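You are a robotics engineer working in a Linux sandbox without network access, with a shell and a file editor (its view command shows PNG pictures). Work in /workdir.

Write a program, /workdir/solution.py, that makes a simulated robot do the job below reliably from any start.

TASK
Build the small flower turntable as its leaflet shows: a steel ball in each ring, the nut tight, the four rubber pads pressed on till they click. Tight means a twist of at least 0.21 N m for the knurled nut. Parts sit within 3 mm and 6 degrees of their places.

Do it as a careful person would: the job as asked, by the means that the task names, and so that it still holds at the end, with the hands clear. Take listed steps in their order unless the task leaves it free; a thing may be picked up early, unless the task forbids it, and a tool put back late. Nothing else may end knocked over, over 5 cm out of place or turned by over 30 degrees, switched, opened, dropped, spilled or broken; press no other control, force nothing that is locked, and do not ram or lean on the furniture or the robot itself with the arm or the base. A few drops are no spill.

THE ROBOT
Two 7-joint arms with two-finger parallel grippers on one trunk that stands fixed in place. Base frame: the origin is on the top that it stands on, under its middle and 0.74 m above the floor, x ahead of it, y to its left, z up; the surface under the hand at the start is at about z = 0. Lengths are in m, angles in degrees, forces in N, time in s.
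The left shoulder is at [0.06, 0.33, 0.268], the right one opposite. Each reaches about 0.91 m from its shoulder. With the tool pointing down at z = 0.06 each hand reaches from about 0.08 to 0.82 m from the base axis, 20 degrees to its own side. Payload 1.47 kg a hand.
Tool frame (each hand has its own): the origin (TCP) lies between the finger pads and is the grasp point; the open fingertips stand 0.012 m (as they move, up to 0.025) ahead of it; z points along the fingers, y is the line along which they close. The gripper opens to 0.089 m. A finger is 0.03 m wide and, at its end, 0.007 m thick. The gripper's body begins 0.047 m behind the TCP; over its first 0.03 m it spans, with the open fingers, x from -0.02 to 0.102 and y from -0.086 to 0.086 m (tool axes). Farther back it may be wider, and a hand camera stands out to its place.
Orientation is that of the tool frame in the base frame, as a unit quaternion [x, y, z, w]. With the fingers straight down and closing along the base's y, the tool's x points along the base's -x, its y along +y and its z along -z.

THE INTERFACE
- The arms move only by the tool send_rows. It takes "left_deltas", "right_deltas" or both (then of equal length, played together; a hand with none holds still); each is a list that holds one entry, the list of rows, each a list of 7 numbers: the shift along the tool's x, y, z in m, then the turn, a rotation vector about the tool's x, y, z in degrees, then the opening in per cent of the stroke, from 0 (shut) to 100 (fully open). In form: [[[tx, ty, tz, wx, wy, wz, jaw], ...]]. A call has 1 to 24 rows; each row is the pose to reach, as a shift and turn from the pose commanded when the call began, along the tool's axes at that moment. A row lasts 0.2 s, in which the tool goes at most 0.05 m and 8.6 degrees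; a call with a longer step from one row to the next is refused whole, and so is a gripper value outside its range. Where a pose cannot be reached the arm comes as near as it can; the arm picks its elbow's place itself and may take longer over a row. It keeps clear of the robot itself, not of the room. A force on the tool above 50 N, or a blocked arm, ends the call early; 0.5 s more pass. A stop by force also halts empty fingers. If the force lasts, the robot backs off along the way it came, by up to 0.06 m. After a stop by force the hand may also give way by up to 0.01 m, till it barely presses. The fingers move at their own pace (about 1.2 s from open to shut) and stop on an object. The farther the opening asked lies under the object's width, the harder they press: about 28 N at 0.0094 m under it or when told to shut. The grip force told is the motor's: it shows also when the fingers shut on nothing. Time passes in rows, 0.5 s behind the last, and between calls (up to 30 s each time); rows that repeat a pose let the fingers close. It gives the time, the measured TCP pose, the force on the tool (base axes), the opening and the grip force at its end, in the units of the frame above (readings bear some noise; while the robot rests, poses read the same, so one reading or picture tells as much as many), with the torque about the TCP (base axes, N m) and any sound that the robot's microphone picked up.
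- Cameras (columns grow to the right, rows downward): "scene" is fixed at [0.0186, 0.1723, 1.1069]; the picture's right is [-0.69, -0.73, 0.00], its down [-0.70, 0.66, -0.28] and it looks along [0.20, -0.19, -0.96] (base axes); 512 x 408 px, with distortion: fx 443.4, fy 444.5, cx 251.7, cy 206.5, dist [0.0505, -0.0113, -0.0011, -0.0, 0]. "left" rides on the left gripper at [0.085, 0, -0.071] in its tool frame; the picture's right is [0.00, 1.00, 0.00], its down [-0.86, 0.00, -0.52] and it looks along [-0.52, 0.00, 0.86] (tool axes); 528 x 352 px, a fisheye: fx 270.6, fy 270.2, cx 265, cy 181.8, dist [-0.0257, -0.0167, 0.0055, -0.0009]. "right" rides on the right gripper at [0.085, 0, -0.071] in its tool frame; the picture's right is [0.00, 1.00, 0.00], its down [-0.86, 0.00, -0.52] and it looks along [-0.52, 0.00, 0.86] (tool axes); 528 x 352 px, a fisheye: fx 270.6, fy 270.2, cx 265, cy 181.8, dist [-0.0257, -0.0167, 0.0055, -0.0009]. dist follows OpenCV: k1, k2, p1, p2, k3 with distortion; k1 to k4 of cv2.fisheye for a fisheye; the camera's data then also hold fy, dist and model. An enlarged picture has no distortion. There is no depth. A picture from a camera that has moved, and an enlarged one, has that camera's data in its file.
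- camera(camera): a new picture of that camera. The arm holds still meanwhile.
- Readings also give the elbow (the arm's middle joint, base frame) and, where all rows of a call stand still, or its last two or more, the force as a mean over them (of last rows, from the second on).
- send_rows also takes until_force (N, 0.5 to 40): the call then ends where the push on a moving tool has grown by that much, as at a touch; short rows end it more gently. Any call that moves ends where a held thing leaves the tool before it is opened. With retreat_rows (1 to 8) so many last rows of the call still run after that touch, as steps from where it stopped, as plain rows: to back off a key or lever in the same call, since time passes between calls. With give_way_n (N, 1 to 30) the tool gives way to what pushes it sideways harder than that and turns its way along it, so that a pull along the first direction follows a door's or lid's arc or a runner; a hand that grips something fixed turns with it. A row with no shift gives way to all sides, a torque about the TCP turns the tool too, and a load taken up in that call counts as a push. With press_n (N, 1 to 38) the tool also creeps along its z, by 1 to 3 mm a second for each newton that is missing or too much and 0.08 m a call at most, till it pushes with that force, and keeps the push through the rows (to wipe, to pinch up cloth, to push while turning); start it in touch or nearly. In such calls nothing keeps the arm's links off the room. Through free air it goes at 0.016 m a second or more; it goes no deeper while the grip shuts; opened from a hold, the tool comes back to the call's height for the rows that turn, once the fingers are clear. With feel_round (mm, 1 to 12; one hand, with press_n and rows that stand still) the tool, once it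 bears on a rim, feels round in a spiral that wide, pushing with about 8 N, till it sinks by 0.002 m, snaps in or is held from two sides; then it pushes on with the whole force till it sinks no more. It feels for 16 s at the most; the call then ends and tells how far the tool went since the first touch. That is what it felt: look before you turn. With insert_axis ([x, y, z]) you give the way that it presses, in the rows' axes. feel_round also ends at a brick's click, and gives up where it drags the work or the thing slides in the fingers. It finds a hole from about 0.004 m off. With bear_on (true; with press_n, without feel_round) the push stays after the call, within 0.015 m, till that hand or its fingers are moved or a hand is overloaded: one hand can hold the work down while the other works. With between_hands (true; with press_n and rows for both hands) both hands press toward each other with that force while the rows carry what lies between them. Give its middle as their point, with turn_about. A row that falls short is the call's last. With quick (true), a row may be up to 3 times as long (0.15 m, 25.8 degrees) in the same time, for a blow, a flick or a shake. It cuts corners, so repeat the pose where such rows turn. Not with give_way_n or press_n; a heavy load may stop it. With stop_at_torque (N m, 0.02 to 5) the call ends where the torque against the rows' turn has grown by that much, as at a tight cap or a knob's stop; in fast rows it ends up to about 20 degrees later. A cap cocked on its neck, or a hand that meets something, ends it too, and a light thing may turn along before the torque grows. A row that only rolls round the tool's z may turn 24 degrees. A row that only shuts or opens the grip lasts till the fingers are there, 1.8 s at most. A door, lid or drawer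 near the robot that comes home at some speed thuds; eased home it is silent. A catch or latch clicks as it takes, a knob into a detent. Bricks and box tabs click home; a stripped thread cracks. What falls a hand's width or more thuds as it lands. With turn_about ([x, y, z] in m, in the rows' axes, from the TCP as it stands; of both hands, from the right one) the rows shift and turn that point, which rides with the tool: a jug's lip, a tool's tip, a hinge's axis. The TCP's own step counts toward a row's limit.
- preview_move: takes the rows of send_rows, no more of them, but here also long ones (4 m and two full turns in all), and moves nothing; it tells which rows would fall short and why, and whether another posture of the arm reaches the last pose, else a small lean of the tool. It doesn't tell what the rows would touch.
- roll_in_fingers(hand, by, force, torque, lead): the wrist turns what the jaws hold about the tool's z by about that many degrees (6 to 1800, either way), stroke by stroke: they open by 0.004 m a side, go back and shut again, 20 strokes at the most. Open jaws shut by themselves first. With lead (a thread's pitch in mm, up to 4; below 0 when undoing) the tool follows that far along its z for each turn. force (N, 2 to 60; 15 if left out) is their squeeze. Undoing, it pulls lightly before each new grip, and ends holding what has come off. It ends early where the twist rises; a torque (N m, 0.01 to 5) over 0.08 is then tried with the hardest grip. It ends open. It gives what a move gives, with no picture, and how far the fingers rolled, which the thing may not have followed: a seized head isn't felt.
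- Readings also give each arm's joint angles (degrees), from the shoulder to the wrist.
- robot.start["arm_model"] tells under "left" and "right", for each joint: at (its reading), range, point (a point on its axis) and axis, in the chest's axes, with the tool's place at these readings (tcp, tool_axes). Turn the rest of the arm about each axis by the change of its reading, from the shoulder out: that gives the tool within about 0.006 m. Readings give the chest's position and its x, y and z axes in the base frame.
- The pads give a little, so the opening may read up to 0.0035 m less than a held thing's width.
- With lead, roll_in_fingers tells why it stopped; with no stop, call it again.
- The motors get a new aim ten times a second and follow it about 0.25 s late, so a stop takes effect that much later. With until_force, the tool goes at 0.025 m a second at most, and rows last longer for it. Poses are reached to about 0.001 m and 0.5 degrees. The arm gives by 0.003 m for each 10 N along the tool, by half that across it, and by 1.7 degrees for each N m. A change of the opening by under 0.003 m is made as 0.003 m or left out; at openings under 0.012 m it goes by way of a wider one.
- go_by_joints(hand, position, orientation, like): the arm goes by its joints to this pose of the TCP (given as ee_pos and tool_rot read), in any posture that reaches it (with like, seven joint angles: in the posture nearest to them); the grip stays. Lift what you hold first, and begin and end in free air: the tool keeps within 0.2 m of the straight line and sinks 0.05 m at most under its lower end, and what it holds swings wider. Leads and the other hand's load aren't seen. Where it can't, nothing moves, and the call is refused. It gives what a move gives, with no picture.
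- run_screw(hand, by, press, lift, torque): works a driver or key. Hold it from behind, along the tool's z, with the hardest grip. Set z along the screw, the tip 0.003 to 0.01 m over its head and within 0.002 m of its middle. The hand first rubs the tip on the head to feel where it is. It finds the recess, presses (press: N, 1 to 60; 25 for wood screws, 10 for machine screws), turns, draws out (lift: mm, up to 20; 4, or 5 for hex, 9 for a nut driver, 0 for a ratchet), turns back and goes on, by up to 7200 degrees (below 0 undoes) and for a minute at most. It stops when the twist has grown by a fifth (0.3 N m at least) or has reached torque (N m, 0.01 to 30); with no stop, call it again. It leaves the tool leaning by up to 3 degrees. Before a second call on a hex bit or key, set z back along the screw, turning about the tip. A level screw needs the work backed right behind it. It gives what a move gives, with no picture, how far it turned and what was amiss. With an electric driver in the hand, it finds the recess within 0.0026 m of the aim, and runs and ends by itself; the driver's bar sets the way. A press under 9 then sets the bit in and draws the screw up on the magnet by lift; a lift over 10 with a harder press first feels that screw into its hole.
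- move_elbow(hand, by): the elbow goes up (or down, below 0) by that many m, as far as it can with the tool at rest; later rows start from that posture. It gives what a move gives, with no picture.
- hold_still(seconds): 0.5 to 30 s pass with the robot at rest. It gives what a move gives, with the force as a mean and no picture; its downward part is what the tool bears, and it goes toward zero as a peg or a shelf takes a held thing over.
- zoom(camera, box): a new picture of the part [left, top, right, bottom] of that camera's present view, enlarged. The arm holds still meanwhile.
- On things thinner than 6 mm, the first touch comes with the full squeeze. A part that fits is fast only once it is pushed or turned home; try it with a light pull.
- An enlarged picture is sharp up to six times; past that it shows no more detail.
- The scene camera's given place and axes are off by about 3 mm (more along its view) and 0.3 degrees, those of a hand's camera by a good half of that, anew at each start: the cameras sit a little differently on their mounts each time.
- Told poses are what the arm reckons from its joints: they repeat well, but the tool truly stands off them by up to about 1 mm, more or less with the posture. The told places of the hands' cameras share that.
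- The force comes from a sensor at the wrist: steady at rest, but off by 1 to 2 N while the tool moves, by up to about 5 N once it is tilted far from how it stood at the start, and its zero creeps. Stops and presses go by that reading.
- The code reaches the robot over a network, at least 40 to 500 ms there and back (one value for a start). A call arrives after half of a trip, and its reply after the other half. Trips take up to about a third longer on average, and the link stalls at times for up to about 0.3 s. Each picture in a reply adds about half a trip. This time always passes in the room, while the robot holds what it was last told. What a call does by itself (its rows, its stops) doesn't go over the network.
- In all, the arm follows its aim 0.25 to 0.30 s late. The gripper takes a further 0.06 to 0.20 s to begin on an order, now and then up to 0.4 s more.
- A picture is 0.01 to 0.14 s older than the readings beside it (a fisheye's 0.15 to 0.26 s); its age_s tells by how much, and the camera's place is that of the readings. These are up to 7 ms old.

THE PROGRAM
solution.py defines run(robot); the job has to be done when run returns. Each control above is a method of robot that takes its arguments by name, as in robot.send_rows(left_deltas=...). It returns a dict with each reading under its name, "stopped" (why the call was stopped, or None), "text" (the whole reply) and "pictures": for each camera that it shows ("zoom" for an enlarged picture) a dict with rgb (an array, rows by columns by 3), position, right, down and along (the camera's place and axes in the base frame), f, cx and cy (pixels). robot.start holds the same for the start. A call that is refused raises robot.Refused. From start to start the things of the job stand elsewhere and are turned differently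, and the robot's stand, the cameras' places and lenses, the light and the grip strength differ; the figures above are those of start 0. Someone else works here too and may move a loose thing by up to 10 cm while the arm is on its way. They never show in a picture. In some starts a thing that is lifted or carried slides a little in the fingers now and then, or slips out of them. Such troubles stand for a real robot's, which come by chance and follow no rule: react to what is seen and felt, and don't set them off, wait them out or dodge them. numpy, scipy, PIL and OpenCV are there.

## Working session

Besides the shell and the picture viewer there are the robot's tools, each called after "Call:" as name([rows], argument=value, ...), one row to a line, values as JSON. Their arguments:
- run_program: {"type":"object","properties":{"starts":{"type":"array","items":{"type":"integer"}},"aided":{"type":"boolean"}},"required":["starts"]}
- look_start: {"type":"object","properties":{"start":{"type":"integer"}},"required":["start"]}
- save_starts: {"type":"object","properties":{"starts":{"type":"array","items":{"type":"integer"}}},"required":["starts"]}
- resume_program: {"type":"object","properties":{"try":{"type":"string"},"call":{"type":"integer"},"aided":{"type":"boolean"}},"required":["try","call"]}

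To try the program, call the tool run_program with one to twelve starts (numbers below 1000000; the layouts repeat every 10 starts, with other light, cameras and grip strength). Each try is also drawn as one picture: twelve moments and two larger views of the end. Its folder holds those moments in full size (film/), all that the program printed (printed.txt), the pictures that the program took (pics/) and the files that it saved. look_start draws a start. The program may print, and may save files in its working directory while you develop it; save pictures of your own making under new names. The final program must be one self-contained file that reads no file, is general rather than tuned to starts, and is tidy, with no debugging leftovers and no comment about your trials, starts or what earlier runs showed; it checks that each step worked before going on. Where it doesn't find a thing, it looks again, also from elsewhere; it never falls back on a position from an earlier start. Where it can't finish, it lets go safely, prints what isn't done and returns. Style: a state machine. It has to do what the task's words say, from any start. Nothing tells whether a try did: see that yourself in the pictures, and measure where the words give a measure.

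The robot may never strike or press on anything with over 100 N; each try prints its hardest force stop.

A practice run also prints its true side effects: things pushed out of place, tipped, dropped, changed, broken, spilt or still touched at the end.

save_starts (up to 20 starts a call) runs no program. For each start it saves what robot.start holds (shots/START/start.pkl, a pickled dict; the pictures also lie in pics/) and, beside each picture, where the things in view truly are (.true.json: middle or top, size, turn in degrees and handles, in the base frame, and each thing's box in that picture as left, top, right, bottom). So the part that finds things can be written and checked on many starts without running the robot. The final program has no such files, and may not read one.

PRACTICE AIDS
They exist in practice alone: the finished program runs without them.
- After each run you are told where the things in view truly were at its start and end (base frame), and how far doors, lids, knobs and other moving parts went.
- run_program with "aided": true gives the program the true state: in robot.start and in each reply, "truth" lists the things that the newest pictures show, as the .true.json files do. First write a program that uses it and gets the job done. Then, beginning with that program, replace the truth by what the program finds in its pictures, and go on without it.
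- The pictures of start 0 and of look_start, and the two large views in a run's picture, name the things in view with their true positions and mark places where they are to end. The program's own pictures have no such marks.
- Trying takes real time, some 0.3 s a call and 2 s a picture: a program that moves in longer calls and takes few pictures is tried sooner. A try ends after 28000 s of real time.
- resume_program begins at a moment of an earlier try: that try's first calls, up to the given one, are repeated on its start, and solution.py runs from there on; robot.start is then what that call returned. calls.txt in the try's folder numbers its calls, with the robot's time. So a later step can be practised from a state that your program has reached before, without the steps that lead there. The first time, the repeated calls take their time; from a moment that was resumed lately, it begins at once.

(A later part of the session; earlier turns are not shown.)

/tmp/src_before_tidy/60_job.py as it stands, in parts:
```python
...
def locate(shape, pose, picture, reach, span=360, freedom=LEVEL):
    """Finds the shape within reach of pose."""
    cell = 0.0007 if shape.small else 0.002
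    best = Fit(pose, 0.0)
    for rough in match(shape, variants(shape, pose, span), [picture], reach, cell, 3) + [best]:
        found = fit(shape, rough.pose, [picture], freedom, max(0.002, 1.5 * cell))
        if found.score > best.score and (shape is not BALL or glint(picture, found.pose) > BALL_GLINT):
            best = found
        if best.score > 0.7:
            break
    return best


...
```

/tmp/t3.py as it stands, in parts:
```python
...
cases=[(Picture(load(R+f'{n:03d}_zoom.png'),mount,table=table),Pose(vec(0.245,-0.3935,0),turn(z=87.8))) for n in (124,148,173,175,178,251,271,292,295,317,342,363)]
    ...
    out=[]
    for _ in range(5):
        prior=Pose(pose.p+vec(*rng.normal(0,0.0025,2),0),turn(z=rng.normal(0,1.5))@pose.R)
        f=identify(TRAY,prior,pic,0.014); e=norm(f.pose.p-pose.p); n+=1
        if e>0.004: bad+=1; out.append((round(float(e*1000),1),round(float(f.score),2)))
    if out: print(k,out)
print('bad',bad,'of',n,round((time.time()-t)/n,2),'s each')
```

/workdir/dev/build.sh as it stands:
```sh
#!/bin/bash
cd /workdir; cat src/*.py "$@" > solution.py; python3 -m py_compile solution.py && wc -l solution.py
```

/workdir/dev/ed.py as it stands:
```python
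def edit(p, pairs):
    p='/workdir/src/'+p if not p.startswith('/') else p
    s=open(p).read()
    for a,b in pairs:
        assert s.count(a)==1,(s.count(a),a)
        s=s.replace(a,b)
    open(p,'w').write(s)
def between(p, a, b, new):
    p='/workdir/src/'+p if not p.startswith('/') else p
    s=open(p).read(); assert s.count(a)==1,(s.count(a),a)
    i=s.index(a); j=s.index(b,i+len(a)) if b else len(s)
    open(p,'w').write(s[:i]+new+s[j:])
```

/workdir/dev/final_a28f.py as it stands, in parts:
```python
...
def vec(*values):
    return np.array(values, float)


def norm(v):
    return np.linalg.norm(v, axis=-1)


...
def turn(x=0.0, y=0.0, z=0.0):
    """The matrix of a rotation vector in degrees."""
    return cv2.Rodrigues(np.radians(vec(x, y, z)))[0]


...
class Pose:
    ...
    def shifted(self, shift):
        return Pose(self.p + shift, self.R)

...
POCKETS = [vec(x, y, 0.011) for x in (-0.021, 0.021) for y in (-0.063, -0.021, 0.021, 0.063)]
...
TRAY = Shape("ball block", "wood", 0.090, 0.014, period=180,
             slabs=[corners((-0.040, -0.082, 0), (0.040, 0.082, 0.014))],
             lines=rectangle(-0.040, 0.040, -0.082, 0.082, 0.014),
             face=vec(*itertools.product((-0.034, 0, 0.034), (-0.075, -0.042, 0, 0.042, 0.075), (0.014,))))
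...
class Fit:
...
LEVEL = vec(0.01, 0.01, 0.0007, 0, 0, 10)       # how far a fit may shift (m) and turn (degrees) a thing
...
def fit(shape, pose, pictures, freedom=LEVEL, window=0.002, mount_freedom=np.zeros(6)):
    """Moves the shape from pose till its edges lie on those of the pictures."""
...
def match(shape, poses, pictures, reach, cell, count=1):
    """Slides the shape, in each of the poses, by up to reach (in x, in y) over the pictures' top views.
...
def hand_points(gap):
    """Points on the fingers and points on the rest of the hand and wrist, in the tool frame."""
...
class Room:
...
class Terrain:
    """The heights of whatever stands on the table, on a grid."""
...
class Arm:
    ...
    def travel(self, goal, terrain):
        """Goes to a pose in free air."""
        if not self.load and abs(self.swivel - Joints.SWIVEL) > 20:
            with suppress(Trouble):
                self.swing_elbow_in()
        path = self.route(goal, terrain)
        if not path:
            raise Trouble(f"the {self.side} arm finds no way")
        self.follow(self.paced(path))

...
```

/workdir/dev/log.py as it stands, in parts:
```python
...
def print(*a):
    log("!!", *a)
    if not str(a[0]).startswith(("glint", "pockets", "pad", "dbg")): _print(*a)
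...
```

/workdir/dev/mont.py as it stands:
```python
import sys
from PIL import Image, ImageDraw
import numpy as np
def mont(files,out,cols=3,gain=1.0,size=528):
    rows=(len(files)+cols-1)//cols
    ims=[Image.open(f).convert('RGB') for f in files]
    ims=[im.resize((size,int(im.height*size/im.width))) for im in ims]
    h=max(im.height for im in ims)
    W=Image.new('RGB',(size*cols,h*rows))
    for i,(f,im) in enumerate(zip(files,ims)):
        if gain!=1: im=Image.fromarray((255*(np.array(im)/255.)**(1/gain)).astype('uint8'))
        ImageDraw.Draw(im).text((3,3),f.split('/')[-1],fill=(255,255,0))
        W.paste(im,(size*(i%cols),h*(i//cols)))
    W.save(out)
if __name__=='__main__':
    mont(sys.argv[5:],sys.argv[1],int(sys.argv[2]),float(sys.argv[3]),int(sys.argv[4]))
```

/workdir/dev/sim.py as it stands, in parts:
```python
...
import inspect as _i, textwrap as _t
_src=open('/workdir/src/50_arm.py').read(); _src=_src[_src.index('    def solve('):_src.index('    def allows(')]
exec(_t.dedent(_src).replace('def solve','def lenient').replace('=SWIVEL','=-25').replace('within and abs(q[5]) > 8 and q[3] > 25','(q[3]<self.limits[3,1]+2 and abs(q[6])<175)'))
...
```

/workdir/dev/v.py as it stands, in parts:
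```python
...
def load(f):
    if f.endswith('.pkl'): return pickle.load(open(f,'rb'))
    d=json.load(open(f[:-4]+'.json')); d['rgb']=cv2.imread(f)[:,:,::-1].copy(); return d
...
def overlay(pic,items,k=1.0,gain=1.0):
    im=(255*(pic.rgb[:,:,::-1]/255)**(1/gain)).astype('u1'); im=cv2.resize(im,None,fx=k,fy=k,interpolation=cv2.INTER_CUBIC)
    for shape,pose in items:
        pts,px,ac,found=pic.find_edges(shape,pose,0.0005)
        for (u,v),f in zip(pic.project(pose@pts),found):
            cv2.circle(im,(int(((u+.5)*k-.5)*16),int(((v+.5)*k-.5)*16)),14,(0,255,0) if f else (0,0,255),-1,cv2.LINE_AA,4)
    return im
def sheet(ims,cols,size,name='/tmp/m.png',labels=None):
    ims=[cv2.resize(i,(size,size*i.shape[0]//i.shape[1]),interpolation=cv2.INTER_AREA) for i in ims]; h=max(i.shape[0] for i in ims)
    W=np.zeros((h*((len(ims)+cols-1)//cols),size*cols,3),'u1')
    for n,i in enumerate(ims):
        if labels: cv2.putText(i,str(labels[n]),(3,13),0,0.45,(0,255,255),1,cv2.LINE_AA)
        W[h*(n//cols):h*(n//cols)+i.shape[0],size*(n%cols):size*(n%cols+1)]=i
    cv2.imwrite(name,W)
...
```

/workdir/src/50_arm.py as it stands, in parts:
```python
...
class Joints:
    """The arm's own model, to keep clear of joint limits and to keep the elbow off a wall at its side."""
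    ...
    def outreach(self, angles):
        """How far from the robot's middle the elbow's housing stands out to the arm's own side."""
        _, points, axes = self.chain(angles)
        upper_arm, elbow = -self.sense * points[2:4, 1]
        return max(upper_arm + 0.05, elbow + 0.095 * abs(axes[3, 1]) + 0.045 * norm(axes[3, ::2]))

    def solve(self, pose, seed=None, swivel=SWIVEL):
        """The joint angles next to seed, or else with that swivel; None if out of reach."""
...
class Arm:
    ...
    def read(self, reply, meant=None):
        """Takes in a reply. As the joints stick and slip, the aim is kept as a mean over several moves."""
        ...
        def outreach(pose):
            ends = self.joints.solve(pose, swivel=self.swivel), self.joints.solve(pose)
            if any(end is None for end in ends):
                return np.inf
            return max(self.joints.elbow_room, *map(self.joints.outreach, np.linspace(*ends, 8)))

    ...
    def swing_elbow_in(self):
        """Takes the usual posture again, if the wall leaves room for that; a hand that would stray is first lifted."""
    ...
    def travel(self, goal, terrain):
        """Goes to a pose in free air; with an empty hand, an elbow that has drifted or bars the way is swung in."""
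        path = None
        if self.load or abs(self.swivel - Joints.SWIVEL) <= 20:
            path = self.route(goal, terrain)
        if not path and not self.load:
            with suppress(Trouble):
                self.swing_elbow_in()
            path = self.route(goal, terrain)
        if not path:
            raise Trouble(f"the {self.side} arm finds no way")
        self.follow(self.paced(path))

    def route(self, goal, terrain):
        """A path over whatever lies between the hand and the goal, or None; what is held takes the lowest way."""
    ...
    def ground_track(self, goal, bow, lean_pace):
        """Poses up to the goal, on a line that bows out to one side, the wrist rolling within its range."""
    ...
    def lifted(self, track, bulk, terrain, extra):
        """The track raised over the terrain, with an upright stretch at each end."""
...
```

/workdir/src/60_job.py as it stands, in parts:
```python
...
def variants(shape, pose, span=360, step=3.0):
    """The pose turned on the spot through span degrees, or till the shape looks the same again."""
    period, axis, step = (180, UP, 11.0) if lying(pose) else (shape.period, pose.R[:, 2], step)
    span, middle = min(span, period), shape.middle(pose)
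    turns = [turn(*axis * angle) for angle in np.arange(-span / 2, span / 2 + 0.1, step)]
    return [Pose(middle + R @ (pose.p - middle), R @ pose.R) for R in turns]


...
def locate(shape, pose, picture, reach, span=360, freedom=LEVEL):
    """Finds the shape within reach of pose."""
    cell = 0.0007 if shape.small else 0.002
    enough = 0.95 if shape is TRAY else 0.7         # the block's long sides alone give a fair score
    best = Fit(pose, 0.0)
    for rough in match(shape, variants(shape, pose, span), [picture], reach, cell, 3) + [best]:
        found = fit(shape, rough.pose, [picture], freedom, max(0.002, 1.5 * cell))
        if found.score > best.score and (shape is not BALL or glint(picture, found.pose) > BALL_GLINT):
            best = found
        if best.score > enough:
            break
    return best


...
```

```bash
cd /workdir; cat > /tmp/t4.py <<'E'
src=open('/tmp/t3.py').read().split('bad=0')[0]; exec(src)
ims=[]
for k in (2,3,4):
    pic,pose=cases[k]
    print(k,'rough',[((r.pose.p-pose.p)[:2].round(3).tolist(),round(r.score,2)) for r in match(TRAY,variants(TRAY,pose,24),[pic],0.014,0.002,3)])
    for w in (0.003,0.006,0.01):
        print('  ',w,[(round(float(f.score),2),int(round((f.pose.p-pose.p)[0]*1000))) for dx in (-9,-6,-3,0,3,6,9,13) for f in [fit(TRAY,pose.shifted(vec(dx/1000,0,0)),[pic],LEVEL,w)]])
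    ims.append(overlay(pic,[(TRAY,fit(TRAY,pose,[pic]).pose)]))
sheet(ims,3,400)
E
python3 /tmp/t4.py
```

```text
2 rough [([0.0, 0.0], 0.72), ([0.012, 0.0], 0.49), ([0.0, 0.01], 0.46)]
   0.003 [(0.47, -9), (0.47, -7), (0.93, 0), (0.93, 0), (0.7, 1), (0.66, 5), (0.66, 12), (0.69, 14)]
   0.006 [(0.52, -11), (0.69, 0), (0.69, 0), (0.69, 0), (0.69, 0), (0.69, 0), (0.81, 14), (0.73, 15)]
   0.01 [(0.54, -11), (0.69, 0), (0.69, 0), (0.69, 0), (0.69, 0), (0.69, 0), (0.69, 0), (0.74, 15)]
3 rough [([0.0, -0.002], 0.57), ([0.008, -0.004], 0.44), ([-0.002, -0.01], 0.42)]
   0.003 [(0.43, -9), (0.45, -5), (0.81, 0), (0.81, 0), (0.68, 4), (0.56, 6), (0.45, 9), (0.48, 13)]
   0.006 [(0.42, -9), (0.55, -4), (0.81, 0), (0.81, 0), (0.81, 0), (0.68, 4), (0.44, 9), (0.49, 13)]
   0.01 [(0.4, -9), (0.81, 0), (0.81, 0), (0.81, 0), (0.81, 0), (0.81, 0), (0.44, 3), (0.33, 10)]
4 rough [([0.0, -0.002], 0.59), ([-0.002, -0.01], 0.46), ([0.008, -0.004], 0.41)]
   0.003 [(0.37, -9), (0.4, -6), (0.86, -1), (0.86, -1), (0.72, 1), (0.64, 4), (0.47, 10), (0.46, 12)]
   0.006 [(0.38, -7), (0.59, -4), (0.86, -1), (0.86, -1), (0.86, -1), (0.67, 4), (0.45, 7), (0.47, 12)]
   0.01 [(0.86, -1), (0.86, -1), (0.86, -1), (0.86, -1), (0.86, -1), (0.85, -1), (0.49, 4), (0.23, 12)]
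```

View /tmp/m.png

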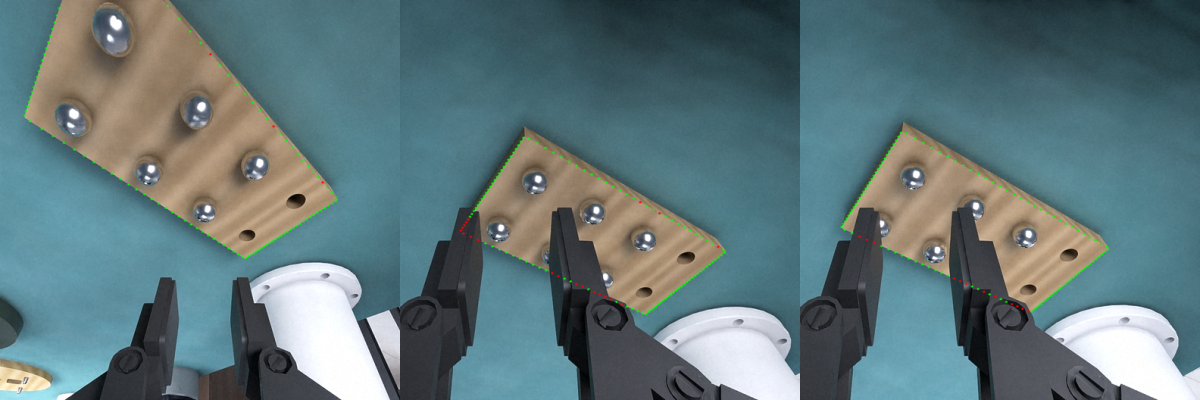

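```bash
cd /workdir; python3 - <<'E'
exec(open('/workdir/dev/ed.py').read())
edit('60_job.py',[('''    enough = 0.95 if shape is TRAY else 0.7         # the block's long sides alone give a fair score
    best = Fit(pose, 0.0)
    for rough in match(shape, variants(shape, pose, span), [picture], reach, cell, 3) + [best]:
''','''    best = Fit(pose, 0.0)
    guesses = match(shape, variants(shape, pose, span), [picture], reach, cell, 3) + [best]
    for rough in guesses[:1] if shape is TRAY else guesses:     # the block's sides also bear out a place slid along them
'''),('''        if best.score > enough:
''','''        if best.score > 0.7:
''')])
E
sed -i 's/range(5):/range(12):/; s/if out: print(k,out)/if out: print(k,len(out),out[:3])/; s/if e>0.004:/if e>0.004 or f.score<0.6:/' /tmp/t3.py; python3 /tmp/t3.py; awk 'length>120' src/*.py
cat > /tmp/t2.py <<'E'
exec(open('/workdir/dev/v.py').read())
start=pickle.load(open('/workdir/shots/85/start.pkl','rb'))
class Rb: pass
rb=Rb(); rb.start=start
for f in sorted(glob.glob('/workdir/runs/063_start103/noway*.pkl')):
  for sw in (-11,-25,-35,-45):
    d=pickle.load(open(f,'rb')); arm=Arm(rb,d['side']); arm.pose=arm.aim=Pose(*d['pose']); arm.angles=arm.joints.solve(arm.pose,swivel=sw); arm.gap=d['gap']; arm.opening=d['opening']; arm.joints.elbow_room=d['elbow_room']
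    terrain=Terrain([],Room(d['heights'],d['walls'],d['front'])); goal=Pose(*d['goal'])
    bulk=np.concatenate(hand_points(round(max(arm.gap,arm.opening),3)))
    path=arm.lifted(arm.ground_track(goal,0,1),bulk,terrain,0); q=arm.angles; m=0
    for p in path:
        q=arm.joints.solve(p,q); m=max(m,arm.joints.outreach(q))
    print(sw, bool(arm.route(goal,terrain)), round(m,3), q.round(), arm.joints.elbow_room, round(arm.joints.outreach(arm.joints.solve(goal)),3))
E
python3 /tmp/t2.py; grep -A42 "no way to \[ 159.   -141.     89.92\] -202" runs/063_start103/log.txt | grep -v "fit#" | sed -n 8,16p | cut -c1-150
```

```text
3 6 [(5.0, 0.7), (5.0, 0.7), (5.0, 0.7)]
4 1 [(5.3, 0.74)]
9 1 [(5.9, 0.77)]
10 12 [(5.5, 0.89), (5.5, 0.89), (5.5, 0.89)]
11 12 [(6.0, 0.97), (6.0, 0.97), (6.0, 0.97)]
bad 32 of 336 0.04 s each
    for rough in guesses[:1] if shape is TRAY else guesses:     # the block's sides also bear out a place slid along them
-11 False 0.534 [ 44. -46.  26. 176.  24.  50. 113.] 0.5089999999999998 0.481
-25 False 0.526 [ 40. -48.  30. 176.  28.  51. 110.] 0.5089999999999998 0.481
-35 True 0.521 [ 38. -48.  33. 176.  31.  52. 109.] 0.5089999999999998 0.481
-45 True 0.517 [ 36. -49.  35. 176.  33.  53. 107.] 0.5089999999999998 0.481
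-11 False 0.543 [ 48. -45.  20. 177.  19.  48.  72.] 0.5089999999999998 0.481
-25 False 0.536 [ 45. -46.  24. 176.  23.  49.  69.] 0.5089999999999998 0.481
-35 False 0.532 [ 43. -47.  27. 176.  25.  50.  67.] 0.5089999999999998 0.481
-45 False 0.528 [ 41. -47.  29. 176.  28.  51.  66.] 0.5089999999999998 0.481
== slide cage t=167.5
   174.4 r send_ n=24  p=[213.5 -37.5 108. ] gap=34.1 F=[0.1, -0.1, 0.2] sw=12 q4,7=[155, 36] out=0.433  
   177.8 r send_ n=14  p=[195.5 -93.4  87.6] gap=34.1 F=[-0.3, -0.7, 0.1] sw=34 q4,7=[166, -14] out=0.473  
   179.4 r send_ n=3  p=[196.2 -91.2  52.7] gap=34.1 F=[-0.4, -0.8, -0.2] sw=32 q4,7=[168, -14] out=0.442  
   182.7 r send_ n=13 {'until_force': 3.0} p=[196.6 -91.2  27.3] gap=34.1 F=[0.0, -0.8, 0.2] sw=30 q4,7=[168, -12] out=0.416  
   184.0 r send_ n=1  p=[196.6 -91.1  27.4] gap=24.0 F=[0.2, -0.8, 0.7] sw=30 q4,7=[168, -12] out=0.416  
   187.8 r send_ n=16 {'until_force': 25.0} p=[218.  -69.9  28.5] gap=24.0 F=[-0.3, -0.6, 0.1] sw=28 q4,7=[163, -11] out=0.397  
   188.9 r send_ n=1  p=[217.9 -70.   28.4] gap=34.1 F=[-0.2, -0.9, 0.0] sw=28 q4,7=[163, -11] out=0.397  
   190.6 r send_ n=5  p=[217.5 -69.9  78.2] gap=34.1 F=[-0.2, -0.7, -0.1] sw=30 q4,7=[161, -14] out=0.438  
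```

```bash
cd /workdir; python3 - <<'E'
exec(open('/workdir/dev/ed.py').read())
edit('50_arm.py',[('''        """Goes to a pose in free air; with an empty hand, an elbow that has drifted or bars the way is swung in."""
        path = None
        if self.load or abs(self.swivel - Joints.SWIVEL) <= 20:
            path = self.route(goal, terrain)
        if not path and not self.load:
            with suppress(Trouble):
                self.swing_elbow_in()
            path = self.route(goal, terrain)
''','''        """Goes to a pose in free air."""
        if not self.load and abs(self.swivel - Joints.SWIVEL) > 20:
            with suppress(Trouble):
                self.swing_elbow_in()
        path = self.route(goal, terrain)
''')])
E
cat > /tmp/t5.py <<'E'
src=open('/tmp/t3.py').read().split('bad=0')[0]; exec(src)
ref=[]
for pic,pose in cases:
    fs=[fit(TRAY,r.pose,[pic],LEVEL,w) for r in match(TRAY,variants(TRAY,pose,24,1.0),[pic],0.014,0.001,1) for w in (0.002,0.003,0.006)]
    ref.append(max(fs,key=lambda f:f.score))
print([round(float(f.score),2) for f in ref])
for cell,step,w in ((0.002,3,0.003),(0.002,3,0.0045),(0.002,3,0.006),(0.001,3,0.003),(0.001,1.5,0.002),(0.001,1.5,0.003),(0.0015,1.5,0.003)):
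    rng=np.random.default_rng(1); E=[];S=[]
    for (pic,pose),r in zip(cases,ref):
        for _ in range(10):
            prior=Pose(pose.p+vec(*rng.normal(0,0.003,2),0),turn(z=rng.normal(0,2))@pose.R)
            f=fit(TRAY,match(TRAY,variants(TRAY,prior,24,step),[pic],0.014,cell,1)[0].pose,[pic],LEVEL,w)
            E.append(norm((f.pose@POCKETS-r.pose@POCKETS)[:,:2]).max()); S.append(f.score)
    E=np.array(E); print(cell,step,w,'>2mm',(E>0.002).sum(),'>4mm',(E>0.004).sum(),'min score',round(min(S),2),'of',len(E))
E
python3 /tmp/t5.py
```

```text
[1.0, 1.0, 0.69, 0.81, 0.74, 0.79, 0.85, 0.95, 1.0, 0.93, 0.89, 0.97, 1.0, 0.99, 1.0, 1.0, 1.0, 0.94, 1.0, 1.0, 1.0, 1.0, 1.0, 1.0, 1.0, 1.0, 1.0, 1.0]
0.002 3 0.003 >2mm 22 >4mm 11 min score 0.57 of 280
0.002 3 0.0045 >2mm 25 >4mm 13 min score 0.57 of 280
0.002 3 0.006 >2mm 29 >4mm 14 min score 0.69 of 280
0.001 3 0.003 >2mm 22 >4mm 16 min score 0.69 of 280
0.001 1.5 0.002 >2mm 20 >4mm 12 min score 0.69 of 280
0.001 1.5 0.003 >2mm 18 >4mm 12 min score 0.69 of 280
0.0015 1.5 0.003 >2mm 22 >4mm 12 min score 0.62 of 280
```

```bash
cd /workdir; python3 - <<'E'
exec(open('/workdir/dev/ed.py').read())
edit('60_job.py',[('''    for rough in guesses[:1] if shape is TRAY else guesses:     # the block's sides also bear out a place slid along them
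''','''    if shape is TRAY:       # its long sides would also bear out a poorer guess that is shifted along them
        guesses = guesses[:1]
    for rough in guesses:
''')])
E
dev/build.sh; awk 'length>120' solution.py | wc -l; diff dev/final_a28f.py solution.py; md5sum solution.py; cp solution.py dev/final_b.py
```

```text
1904 solution.py
0
967c967,970
<     for rough in match(shape, variants(shape, pose, span), [picture], reach, cell, 3) + [best]:
---
>     guesses = match(shape, variants(shape, pose, span), [picture], reach, cell, 3) + [best]
>     if shape is TRAY:       # its long sides would also bear out a poorer guess that is shifted along them
>         guesses = guesses[:1]
>     for rough in guesses:
dc2d17147a87e0d7a4a5db7cfe126a76  solution.py
```

Call:
run_program(starts=[114,115,116,117,118,119,120,121,122,123,124])

```text
start 114: the program ran to its end; ended at 941 s after 463 calls; force stops 0; side effects: none; picture: runs/064_start114/film.png
truly, at the start (base frame, m): green spindle base middle [0.372, -0.048, 0.035], turned -85.0 degrees; brass bush middle [0.415, -0.186, 0.015], turned -83.0 degrees; ball cage middle [0.31, -0.25, 0.005], turned -90.0 degrees; steel ball middle [0.184, -0.368, 0.019], turned -93.0 degrees; steel ball middle [0.226, -0.37, 0.019], turned -93.0 degrees; steel ball middle [0.268, -0.372, 0.019], turned -93.0 degrees; steel ball middle [0.31, -0.374, 0.019], turned -93.0 degrees; steel ball middle [0.182, -0.41, 0.019], turned -93.0 degrees; steel ball middle [0.224, -0.412, 0.019], turned -93.0 degrees; steel ball middle [0.266, -0.414, 0.019], turned -93.0 degrees; steel ball middle [0.308, -0.416, 0.019], turned -93.0 degrees; plywood disc middle [0.268, 0.209, 0.012], turned -85.0 degrees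; thick washer middle [0.445, -0.231, 0.004], turned -74.0 degrees; knurled nut middle [0.45, -0.287, 0.006], turned -112.0 degrees; rubber pad middle [0.423, 0.135, 0.013], turned -79.0 degrees; rubber pad middle [0.415, 0.199, 0.013], turned -103.0 degrees
truly, at the end (base frame, m): green spindle base middle [0.371, -0.049, 0.035], turned -86.0 degrees; ball cage middle [0.372, -0.049, 0.025], turned -59.0 degrees; plywood disc middle [0.372, -0.049, 0.047], turned -58.0 degrees; thick washer middle [0.371, -0.048, 0.053], turned -45.0 degrees; knurled nut middle [0.371, -0.049, 0.063], turned -132.0 degrees; rubber pad middle [0.387, 0.015, 0.061], turned -96.0 degrees; rubber pad middle [0.436, -0.064, 0.061], turned -106.0 degrees; rubber pad middle [0.308, -0.035, 0.061], turned -112.0 degrees; rubber pad middle [0.357, -0.113, 0.061], turned -103.0 degrees; potted bay middle [0.344, -0.647, 0.253], turned 0.0 degrees
PICK: the fingers didn't get down beside the cage.
The cage isn't where it was; looking for it.
The turntable is built.

start 115: the program ran to its end; ended at 892 s after 446 calls; force stops 0; side effects: none; picture: runs/064_start115/film.png
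truly, at the start (base frame, m): green spindle base middle [0.367, -0.041, 0.035], turned -81.0 degrees; brass bush middle [0.458, -0.18, 0.015], turned -90.0 degrees; ball cage middle [0.237, -0.248, 0.005], turned -84.0 degrees; steel ball middle [0.315, -0.386, 0.019], turned -90.0 degrees; steel ball middle [0.357, -0.386, 0.019], turned -90.0 degrees; steel ball middle [0.399, -0.385, 0.019], turned -90.0 degrees; steel ball middle [0.441, -0.385, 0.019], turned -90.0 degrees; steel ball middle [0.315, -0.428, 0.019], turned -90.0 degrees; steel ball middle [0.357, -0.428, 0.019], turned -90.0 degrees; steel ball middle [0.399, -0.427, 0.019], turned -90.0 degrees; steel ball middle [0.441, -0.427, 0.019], turned -90.0 degrees; plywood disc middle [0.314, 0.212, 0.012], turned -83.0 degrees; thick washer middle [0.381, -0.292, 0.004], turned -98.0 degrees; knurled nut middle [0.501, -0.287, 0.006], turned -99.0 degrees; rubber pad middle [0.459, 0.106, 0.013], turned -95.0 degrees; rubber pad middle [0.457, 0.177, 0.013], turned -77.0 degrees
truly, at the end (base frame, m): green spindle base middle [0.36, -0.042, 0.035], turned -81.0 degrees; ball cage middle [0.361, -0.042, 0.025], turned -62.0 degrees; plywood disc middle [0.36, -0.042, 0.047], turned -63.0 degrees; thick washer middle [0.36, -0.042, 0.053], turned -58.0 degrees; knurled nut middle [0.36, -0.042, 0.063], turned -145.0 degrees; rubber pad middle [0.297, -0.022, 0.061], turned -110.0 degrees; rubber pad middle [0.34, -0.105, 0.061], turned -123.0 degrees; rubber pad middle [0.423, -0.062, 0.061], turned -113.0 degrees; rubber pad middle [0.38, 0.021, 0.061], turned -150.0 degrees; potted bay middle [0.344, -0.647, 0.253], turned 0.0 degrees
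The turntable is built.

start 116: the program ran to its end; ended at 1014 s after 447 calls; force stops 0; side effects: none; picture: runs/064_start116/film.png
truly, at the start (base frame, m): green spindle base middle [0.289, -0.042, 0.035], turned -91.0 degrees; brass bush middle [0.431, -0.156, 0.015], turned -82.0 degrees; ball cage middle [0.289, -0.255, 0.005], turned -87.0 degrees; steel ball middle [0.259, -0.452, 0.019], turned -56.0 degrees; steel ball middle [0.294, -0.429, 0.019], turned -56.0 degrees; steel ball middle [0.329, -0.406, 0.019], turned -56.0 degrees; steel ball middle [0.364, -0.383, 0.019], turned -56.0 degrees; steel ball middle [0.282, -0.487, 0.019], turned -56.0 degrees; steel ball middle [0.317, -0.464, 0.019], turned -56.0 degrees; steel ball middle [0.352, -0.441, 0.019], turned -56.0 degrees; steel ball middle [0.387, -0.418, 0.019], turned -56.0 degrees; plywood disc middle [0.275, 0.192, 0.012], turned -73.0 degrees; thick washer middle [0.417, -0.215, 0.004], turned -75.0 degrees; knurled nut middle [0.462, -0.284, 0.006], turned -75.0 degrees; rubber pad middle [0.459, 0.096, 0.013], turned -51.0 degrees; rubber pad middle [0.521, 0.179, 0.013], turned -65.0 degrees
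truly, at the end (base frame, m): green spindle base middle [0.288, -0.044, 0.035], turned -91.0 degrees; ball cage middle [0.289, -0.043, 0.025], turned -60.0 degrees; plywood disc middle [0.289, -0.043, 0.047], turned -59.0 degrees; thick washer middle [0.289, -0.044, 0.053], turned 172.0 degrees; knurled nut middle [0.288, -0.044, 0.063], turned -53.0 degrees; rubber pad middle [0.225, -0.027, 0.061], turned -84.0 degrees; rubber pad middle [0.273, -0.107, 0.061], turned -107.0 degrees; rubber pad middle [0.353, -0.059, 0.061], turned -152.0 degrees; rubber pad middle [0.305, 0.021, 0.061], turned -139.0 degrees; potted bay middle [0.344, -0.647, 0.253], turned 0.0 degrees
The turntable is built.

start 117: the program ran to its end; ended at 934 s after 472 calls; force stops 0; side effects: none; picture: runs/064_start117/film.png
truly, at the start (base frame, m): green spindle base middle [0.337, -0.051, 0.035], turned -89.0 degrees; brass bush middle [0.464, -0.084, 0.015], turned -116.0 degrees; ball cage middle [0.213, -0.251, 0.005], turned -99.0 degrees; steel ball middle [0.247, -0.383, 0.019], turned -101.0 degrees; steel ball middle [0.288, -0.391, 0.019], turned -101.0 degrees; steel ball middle [0.33, -0.4, 0.019], turned -101.0 degrees; steel ball middle [0.371, -0.408, 0.019], turned -101.0 degrees; steel ball middle [0.239, -0.424, 0.019], turned -101.0 degrees; steel ball middle [0.28, -0.433, 0.019], turned -101.0 degrees; steel ball middle [0.321, -0.441, 0.019], turned -101.0 degrees; steel ball middle [0.362, -0.449, 0.019], turned -101.0 degrees; plywood disc middle [0.3, 0.204, 0.012], turned -88.0 degrees; thick washer middle [0.397, -0.199, 0.004], turned -105.0 degrees; knurled nut middle [0.441, -0.323, 0.006], turned -121.0 degrees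; rubber pad middle [0.472, 0.057, 0.013], turned -100.0 degrees; rubber pad middle [0.454, 0.188, 0.013], turned -128.0 degrees
truly, at the end (base frame, m): green spindle base middle [0.336, -0.051, 0.035], turned -89.0 degrees; brass bush middle [0.337, -0.051, 0.034], turned -108.0 degrees; ball cage middle [0.337, -0.051, 0.025], turned -69.0 degrees; plywood disc middle [0.336, -0.051, 0.047], turned -71.0 degrees; thick washer middle [0.337, -0.051, 0.053], turned -85.0 degrees; knurled nut middle [0.336, -0.051, 0.063], turned -107.0 degrees; rubber pad middle [0.395, -0.081, 0.061], turned -119.0 degrees; rubber pad middle [0.306, -0.11, 0.061], turned 178.0 degrees; rubber pad middle [0.365, 0.008, 0.061], turned -151.0 degrees; rubber pad middle [0.277, -0.022, 0.061], turned 167.0 degrees; potted bay middle [0.345, -0.646, 0.253], turned -5.0 degrees
MOUNT: the cage isn't under the ball.
The turntable is built.

start 118: the program ran to its end; ended at 875 s after 451 calls; force stops 0; side effects: none; picture: runs/064_start118/film.png
truly, at the start (base frame, m): green spindle base middle [0.24, 0.13, 0.035], turned -93.0 degrees; brass bush middle [0.428, -0.002, 0.015], turned -87.0 degrees; ball cage middle [0.228, -0.09, 0.005], turned -86.0 degrees; steel ball middle [0.254, -0.252, 0.019], turned -74.0 degrees; steel ball middle [0.294, -0.24, 0.019], turned -74.0 degrees; steel ball middle [0.334, -0.229, 0.019], turned -74.0 degrees; steel ball middle [0.374, -0.217, 0.019], turned -74.0 degrees; steel ball middle [0.265, -0.293, 0.019], turned -74.0 degrees; steel ball middle [0.306, -0.281, 0.019], turned -74.0 degrees; steel ball middle [0.346, -0.269, 0.019], turned -74.0 degrees; steel ball middle [0.386, -0.257, 0.019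], turned -74.0 degrees; plywood disc middle [0.28, 0.356, 0.012], turned -93.0 degrees; thick washer middle [0.347, -0.052, 0.004], turned -115.0 degrees; knurled nut middle [0.41, -0.131, 0.006], turned -94.0 degrees; rubber pad middle [0.389, 0.207, 0.013], turned -98.0 degrees; rubber pad middle [0.428, 0.328, 0.013], turned -76.0 degrees
truly, at the end (base frame, m): green spindle base middle [0.239, 0.129, 0.035], turned -93.0 degrees; brass bush middle [0.24, 0.129, 0.035], turned -47.0 degrees; ball cage middle [0.24, 0.129, 0.025], turned -75.0 degrees; plywood disc middle [0.239, 0.129, 0.047], turned -74.0 degrees; thick washer middle [0.239, 0.128, 0.053], turned -115.0 degrees; knurled nut middle [0.239, 0.129, 0.063], turned -65.0 degrees; rubber pad middle [0.297, 0.098, 0.061], turned -112.0 degrees; rubber pad middle [0.208, 0.071, 0.061], turned -138.0 degrees; rubber pad middle [0.271, 0.187, 0.061], turned -134.0 degrees; rubber pad middle [0.181, 0.161, 0.061], turned -136.0 degrees; potted bay middle [0.294, -0.497, 0.253], turned 0.0 degrees; bay pot middle [0.3, -0.508, 0.138], turned 0.0 degrees
The turntable is built.

start 119: the program ran to its end; ended at 1012 s after 510 calls; force stops 0; side effects: none; picture: runs/064_start119/film.png
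truly, at the start (base frame, m): green spindle base middle [0.247, 0.072, 0.035], turned -91.0 degrees; brass bush middle [0.385, -0.069, 0.015], turned -122.0 degrees; ball cage middle [0.149, -0.12, 0.005], turned -96.0 degrees; steel ball middle [0.306, -0.273, 0.019], turned -127.0 degrees; steel ball middle [0.34, -0.298, 0.019], turned -127.0 degrees; steel ball middle [0.373, -0.323, 0.019], turned -127.0 degrees; steel ball middle [0.407, -0.348, 0.019], turned -127.0 degrees; steel ball middle [0.281, -0.306, 0.019], turned -127.0 degrees; steel ball middle [0.315, -0.332, 0.019], turned -127.0 degrees; steel ball middle [0.348, -0.357, 0.019], turned -127.0 degrees; steel ball middle [0.382, -0.382, 0.019], turned -127.0 degrees; plywood disc middle [0.248, 0.289, 0.012], turned -93.0 degrees; thick washer middle [0.339, -0.114, 0.004], turned -80.0 degrees; knurled nut middle [0.428, -0.181, 0.006], turned -93.0 degrees; rubber pad middle [0.408, 0.205, 0.013], turned -67.0 degrees; rubber pad middle [0.439, 0.28, 0.013], turned -116.0 degrees
truly, at the end (base frame, m): green spindle base middle [0.247, 0.072, 0.035], turned -91.0 degrees; brass bush middle [0.247, 0.072, 0.034], turned 15.0 degrees; ball cage middle [0.248, 0.073, 0.025], turned -74.0 degrees; plywood disc middle [0.247, 0.073, 0.047], turned -75.0 degrees; thick washer middle [0.247, 0.072, 0.053], turned -46.0 degrees; knurled nut middle [0.247, 0.072, 0.063], turned -62.0 degrees; rubber pad middle [0.213, 0.015, 0.061], turned -112.0 degrees; rubber pad middle [0.304, 0.04, 0.061], turned -156.0 degrees; rubber pad middle [0.189, 0.106, 0.061], turned -161.0 degrees; rubber pad middle [0.28, 0.13, 0.061], turned -153.0 degrees; potted bay middle [0.294, -0.547, 0.253], turned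 0.0 degrees; bay pot middle [0.3, -0.558, 0.138], turned 0.0 degrees
PICK: the fingers didn't get down beside the cage.
The cage isn't where it was; looking for it.
MOUNT: the cage slipped out of the fingers.
APPROACH: there is no room or reach for the hand.
The turntable is built.

start 120: the program ran to its end; ended at 987 s after 481 calls; force stops 0; side effects: none; picture: runs/064_start120/film.png
truly, at the start (base frame, m): green spindle base middle [0.258, 0.118, 0.035], turned -81.0 degrees; brass bush middle [0.428, 0.004, 0.015], turned -106.0 degrees; ball cage middle [0.259, -0.103, 0.005], turned -79.0 degrees; steel ball middle [0.149, -0.256, 0.019], turned -95.0 degrees; steel ball middle [0.191, -0.26, 0.019], turned -95.0 degrees; steel ball middle [0.233, -0.263, 0.019], turned -95.0 degrees; steel ball middle [0.275, -0.267, 0.019], turned -95.0 degrees; steel ball middle [0.146, -0.298, 0.019], turned -95.0 degrees; steel ball middle [0.188, -0.302, 0.019], turned -95.0 degrees; steel ball middle [0.229, -0.305, 0.019], turned -95.0 degrees; steel ball middle [0.271, -0.309, 0.019], turned -95.0 degrees; plywood disc middle [0.265, 0.382, 0.012], turned -100.0 degrees; thick washer middle [0.422, -0.065, 0.004], turned -100.0 degrees; knurled nut middle [0.429, -0.149, 0.006], turned -58.0 degrees; rubber pad middle [0.402, 0.201, 0.013], turned -77.0 degrees; rubber pad middle [0.446, 0.329, 0.013], turned -95.0 degrees
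truly, at the end (base frame, m): green spindle base middle [0.258, 0.118, 0.035], turned -81.0 degrees; brass bush middle [0.258, 0.118, 0.034], turned -99.0 degrees; ball cage middle [0.258, 0.119, 0.025], turned -52.0 degrees; plywood disc middle [0.257, 0.118, 0.047], turned -50.0 degrees; thick washer middle [0.258, 0.118, 0.053], turned -87.0 degrees; knurled nut middle [0.258, 0.118, 0.063], turned -146.0 degrees; rubber pad middle [0.263, 0.184, 0.061], turned -68.0 degrees; rubber pad middle [0.252, 0.052, 0.061], turned -150.0 degrees; rubber pad middle [0.323, 0.112, 0.061], turned -134.0 degrees; rubber pad middle [0.192, 0.124, 0.061], turned -133.0 degrees; potted bay middle [0.295, -0.497, 0.253], turned -1.0 degrees; bay pot middle [0.3, -0.509, 0.138], turned 0.0 degrees
MOUNT: the bush slipped out of the fingers.
The turntable is built.

start 121: the program ran to its end; ended at 983 s after 444 calls; force stops 0; side effects: none; picture: runs/064_start121/film.png
truly, at the start (base frame, m): green spindle base middle [0.243, 0.013, 0.035], turned -86.0 degrees; brass bush middle [0.4, -0.14, 0.015], turned -107.0 degrees; ball cage middle [0.204, -0.203, 0.005], turned -87.0 degrees; steel ball middle [0.243, -0.326, 0.019], turned -118.0 degrees; steel ball middle [0.281, -0.346, 0.019], turned -118.0 degrees; steel ball middle [0.318, -0.365, 0.019], turned -118.0 degrees; steel ball middle [0.355, -0.384, 0.019], turned -118.0 degrees; steel ball middle [0.224, -0.363, 0.019], turned -118.0 degrees; steel ball middle [0.261, -0.383, 0.019], turned -118.0 degrees; steel ball middle [0.298, -0.402, 0.019], turned -118.0 degrees; steel ball middle [0.336, -0.422, 0.019], turned -118.0 degrees; plywood disc middle [0.23, 0.264, 0.012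], turned -93.0 degrees; thick washer middle [0.329, -0.164, 0.004], turned -106.0 degrees; knurled nut middle [0.437, -0.228, 0.006], turned -65.0 degrees; rubber pad middle [0.385, 0.173, 0.013], turned -68.0 degrees; rubber pad middle [0.402, 0.236, 0.013], turned -91.0 degrees
truly, at the end (base frame, m): green spindle base middle [0.243, 0.013, 0.035], turned -86.0 degrees; ball cage middle [0.243, 0.013, 0.025], turned -75.0 degrees; plywood disc middle [0.243, 0.013, 0.047], turned -77.0 degrees; thick washer middle [0.243, 0.013, 0.053], turned -76.0 degrees; knurled nut middle [0.243, 0.013, 0.063], turned -72.0 degrees; rubber pad middle [0.187, 0.048, 0.061], turned -84.0 degrees; rubber pad middle [0.208, -0.043, 0.061], turned -105.0 degrees; rubber pad middle [0.278, 0.069, 0.061], turned -121.0 degrees; rubber pad middle [0.299, -0.022, 0.061], turned -160.0 degrees; potted bay middle [0.294, -0.597, 0.253], turned 0.0 degrees
The turntable is built.

start 122: the program ran to its end; ended at 900 s after 436 calls; force stops 0; side effects: none; picture: runs/064_start122/film.png
truly, at the start (base frame, m): green spindle base middle [0.311, -0.052, 0.035], turned -88.0 degrees; brass bush middle [0.478, -0.138, 0.015], turned -96.0 degrees; ball cage middle [0.3, -0.25, 0.005], turned -86.0 degrees; steel ball middle [0.295, -0.376, 0.019], turned -130.0 degrees; steel ball middle [0.327, -0.402, 0.019], turned -130.0 degrees; steel ball middle [0.36, -0.429, 0.019], turned -130.0 degrees; steel ball middle [0.392, -0.456, 0.019], turned -130.0 degrees; steel ball middle [0.268, -0.408, 0.019], turned -130.0 degrees; steel ball middle [0.3, -0.435, 0.019], turned -130.0 degrees; steel ball middle [0.333, -0.462, 0.019], turned -130.0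 degrees; steel ball middle [0.365, -0.488, 0.019], turned -130.0 degrees; plywood disc middle [0.301, 0.227, 0.012], turned -104.0 degrees; thick washer middle [0.478, -0.179, 0.004], turned -91.0 degrees; knurled nut middle [0.482, -0.303, 0.006], turned -106.0 degrees; rubber pad middle [0.464, 0.024, 0.013], turned -112.0 degrees; rubber pad middle [0.48, 0.189, 0.013], turned -91.0 degrees
truly, at the end (base frame, m): green spindle base middle [0.31, -0.053, 0.035], turned -88.0 degrees; ball cage middle [0.311, -0.053, 0.025], turned -60.0 degrees; plywood disc middle [0.311, -0.053, 0.047], turned -60.0 degrees; thick washer middle [0.31, -0.054, 0.053], turned -114.0 degrees; knurled nut middle [0.31, -0.053, 0.063], turned -94.0 degrees; rubber pad middle [0.247, -0.036, 0.061], turned -128.0 degrees; rubber pad middle [0.294, -0.116, 0.061], turned -134.0 degrees; rubber pad middle [0.374, -0.069, 0.061], turned -146.0 degrees; rubber pad middle [0.327, 0.011, 0.061], turned -116.0 degrees; potted bay middle [0.344, -0.647, 0.253], turned 0.0 degrees
The turntable is built.

start 123: the program ran to its end; ended at 955 s after 445 calls; force stops 0; side effects: none; picture: runs/064_start123/film.png
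truly, at the start (base frame, m): green spindle base middle [0.244, 0.066, 0.035], turned -98.0 degrees; brass bush middle [0.389, -0.062, 0.015], turned -69.0 degrees; ball cage middle [0.159, -0.139, 0.005], turned -82.0 degrees; steel ball middle [0.209, -0.354, 0.019], turned -61.0 degrees; steel ball middle [0.245, -0.334, 0.019], turned -61.0 degrees; steel ball middle [0.282, -0.313, 0.019], turned -61.0 degrees; steel ball middle [0.319, -0.293, 0.019], turned -61.0 degrees; steel ball middle [0.229, -0.391, 0.019], turned -61.0 degrees; steel ball middle [0.266, -0.371, 0.019], turned -61.0 degrees; steel ball middle [0.302, -0.35, 0.019], turned -61.0 degrees; steel ball middle [0.339, -0.33, 0.019], turned -61.0 degrees; plywood disc middle [0.234, 0.31, 0.012], turned -85.0 degrees; thick washer middle [0.329, -0.2, 0.004], turned -79.0 degrees; knurled nut middle [0.383, -0.193, 0.006], turned -65.0 degrees; rubber pad middle [0.454, 0.203, 0.013], turned -66.0 degrees; rubber pad middle [0.379, 0.225, 0.013], turned -126.0 degrees
truly, at the end (base frame, m): green spindle base middle [0.244, 0.066, 0.035], turned -98.0 degrees; brass bush middle [0.244, 0.067, 0.034], turned -22.0 degrees; ball cage middle [0.245, 0.067, 0.025], turned -67.0 degrees; plywood disc middle [0.244, 0.067, 0.047], turned -66.0 degrees; thick washer middle [0.244, 0.066, 0.053], turned -44.0 degrees; knurled nut middle [0.244, 0.066, 0.063], turned -46.0 degrees; rubber pad middle [0.268, 0.129, 0.061], turned -87.0 degrees; rubber pad middle [0.306, 0.043, 0.061], turned -177.0 degrees; rubber pad middle [0.22, 0.006, 0.061], turned -175.0 degrees; rubber pad middle [0.183, 0.091, 0.061], turned -144.0 degrees; potted bay middle [0.294, -0.547, 0.253], turned 0.0 degrees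; bay pot middle [0.3, -0.558, 0.138], turned 0.0 degrees
The turntable is built.

start 124: the program ran to its end; ended at 1160 s after 531 calls; force stops 0; side effects: none; picture: runs/064_start124/film.png
truly, at the start (base frame, m): green spindle base middle [0.372, -0.048, 0.035], turned -85.0 degrees; brass bush middle [0.415, -0.186, 0.015], turned -83.0 degrees; ball cage middle [0.31, -0.25, 0.005], turned -90.0 degrees; steel ball middle [0.184, -0.368, 0.019], turned -93.0 degrees; steel ball middle [0.226, -0.37, 0.019], turned -93.0 degrees; steel ball middle [0.268, -0.372, 0.019], turned -93.0 degrees; steel ball middle [0.31, -0.374, 0.019], turned -93.0 degrees; steel ball middle [0.182, -0.41, 0.019], turned -93.0 degrees; steel ball middle [0.224, -0.412, 0.019], turned -93.0 degrees; steel ball middle [0.266, -0.414, 0.019], turned -93.0 degrees; steel ball middle [0.308, -0.416, 0.019], turned -93.0 degrees; plywood disc middle [0.268, 0.209, 0.012], turned -85.0 degrees; thick washer middle [0.445, -0.231, 0.004], turned -74.0 degrees; knurled nut middle [0.45, -0.287, 0.006], turned -112.0 degrees; rubber pad middle [0.423, 0.135, 0.013], turned -79.0 degrees; rubber pad middle [0.415, 0.199, 0.013], turned -103.0 degrees
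truly, at the end (base frame, m): green spindle base middle [0.37, -0.049, 0.035], turned -85.0 degrees; ball cage middle [0.371, -0.049, 0.025], turned -50.0 degrees; plywood disc middle [0.37, -0.05, 0.047], turned -50.0 degrees; thick washer middle [0.37, -0.049, 0.053], turned -50.0 degrees; knurled nut middle [0.37, -0.049, 0.063], turned -94.0 degrees; rubber pad middle [0.364, -0.115, 0.061], turned -98.0 degrees; rubber pad middle [0.304, -0.043, 0.061], turned -135.0 degrees; rubber pad middle [0.435, -0.056, 0.061], turned -90.0 degrees; rubber pad middle [0.376, 0.016, 0.061], turned -88.0 degrees; potted bay middle [0.344, -0.647, 0.253], turned 0.0 degrees
PICK: the fingers didn't close on the bush.
The bush isn't where it was; looking for it.
The bush isn't where it was; looking for it.
The turntable is built.
```

Call:
save_starts(starts=[117,120])

```text
shots/117: start.pkl, pics/000_scene.true.json, pics/000_right.true.json, pics/000_left.true.json
shots/120: start.pkl, pics/000_scene.true.json, pics/000_right.true.json, pics/000_left.true.json
```

```bash
cd /workdir; sleep 3; python3 - <<'E'
import pickle, json, glob, numpy as np
for s in (117,120):
    d=pickle.load(open(f'shots/{s}/start.pkl','rb'))
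    print(s,d['right_ee_pos'],d['right_joint angles'],d['right_elbow'])
for f in sorted(glob.glob('runs/064_start117/pics/*zoom.json'))[12:44]:
    c=json.load(open(f)); p=np.array(c['position']); a=np.array(c['along']); g=p-a*(p[2]-0.02)/a[2]
    print(f.split('/')[-1][:3],int(p[2]*1000),(g*1000).round().astype(int)[:2],end=' | ')
E
```

```text
117 [0.1852, -0.5956, 0.394] [-71.7, -33.8, 4.4, 119.9, 2.5, 93.9, 112.1] [0.0258, -0.2147, 0.541]
120 [0.4191, -0.1971, 0.3137] [35.3, -19.4, -12.7, 121.8, -4.3, 77.1, -155.7] [0.0272, -0.3679, 0.561]
102 147 [ 270 -262] | 114 160 [ 281 -232] | 128 152 [337 -46] | 137 231 [337 -94] | 139 152 [ 217 -387] | 153 142 [ 314 -103] | 160 229 [327 -92] | 163 162 [ 223 -421] | 174 142 [364  11] | 183 230 [315 -88] | 186 169 [ 357 -448] | 195 141 [403 -74] | 206 231 [306 -23] | 208 158 [ 441 -161] | 219 140 [292 -34] | 226 231 [308 -21] | 228 171 [ 323 -434] | 239 140 [399 -85] | 248 231 [307 -21] | 250 169 [ 292 -386] | 263 142 [324  -1] | 270 231 [306 -20] | 272 171 [ 284 -426] | 284 141 [ 368 -113] | 291 230 [300 -29] | 294 168 [ 368 -405] | 306 140 [293 -78] | 314 230 [301 -29] | 316 170 [ 331 -393] | 324 141 [401 -36] | 332 231 [300 -30] | 336 230 [369 -29] | 
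```

```bash
cd /workdir; R=runs/064_start117/pics; python3 dev/mont.py /tmp/m.png 6 1.0 210 $R/174_zoom.png $R/186_zoom.png $R/195_zoom.png $R/206_zoom.png $R/208_zoom.png $R/332_zoom.png
```

```text
(no output)
```

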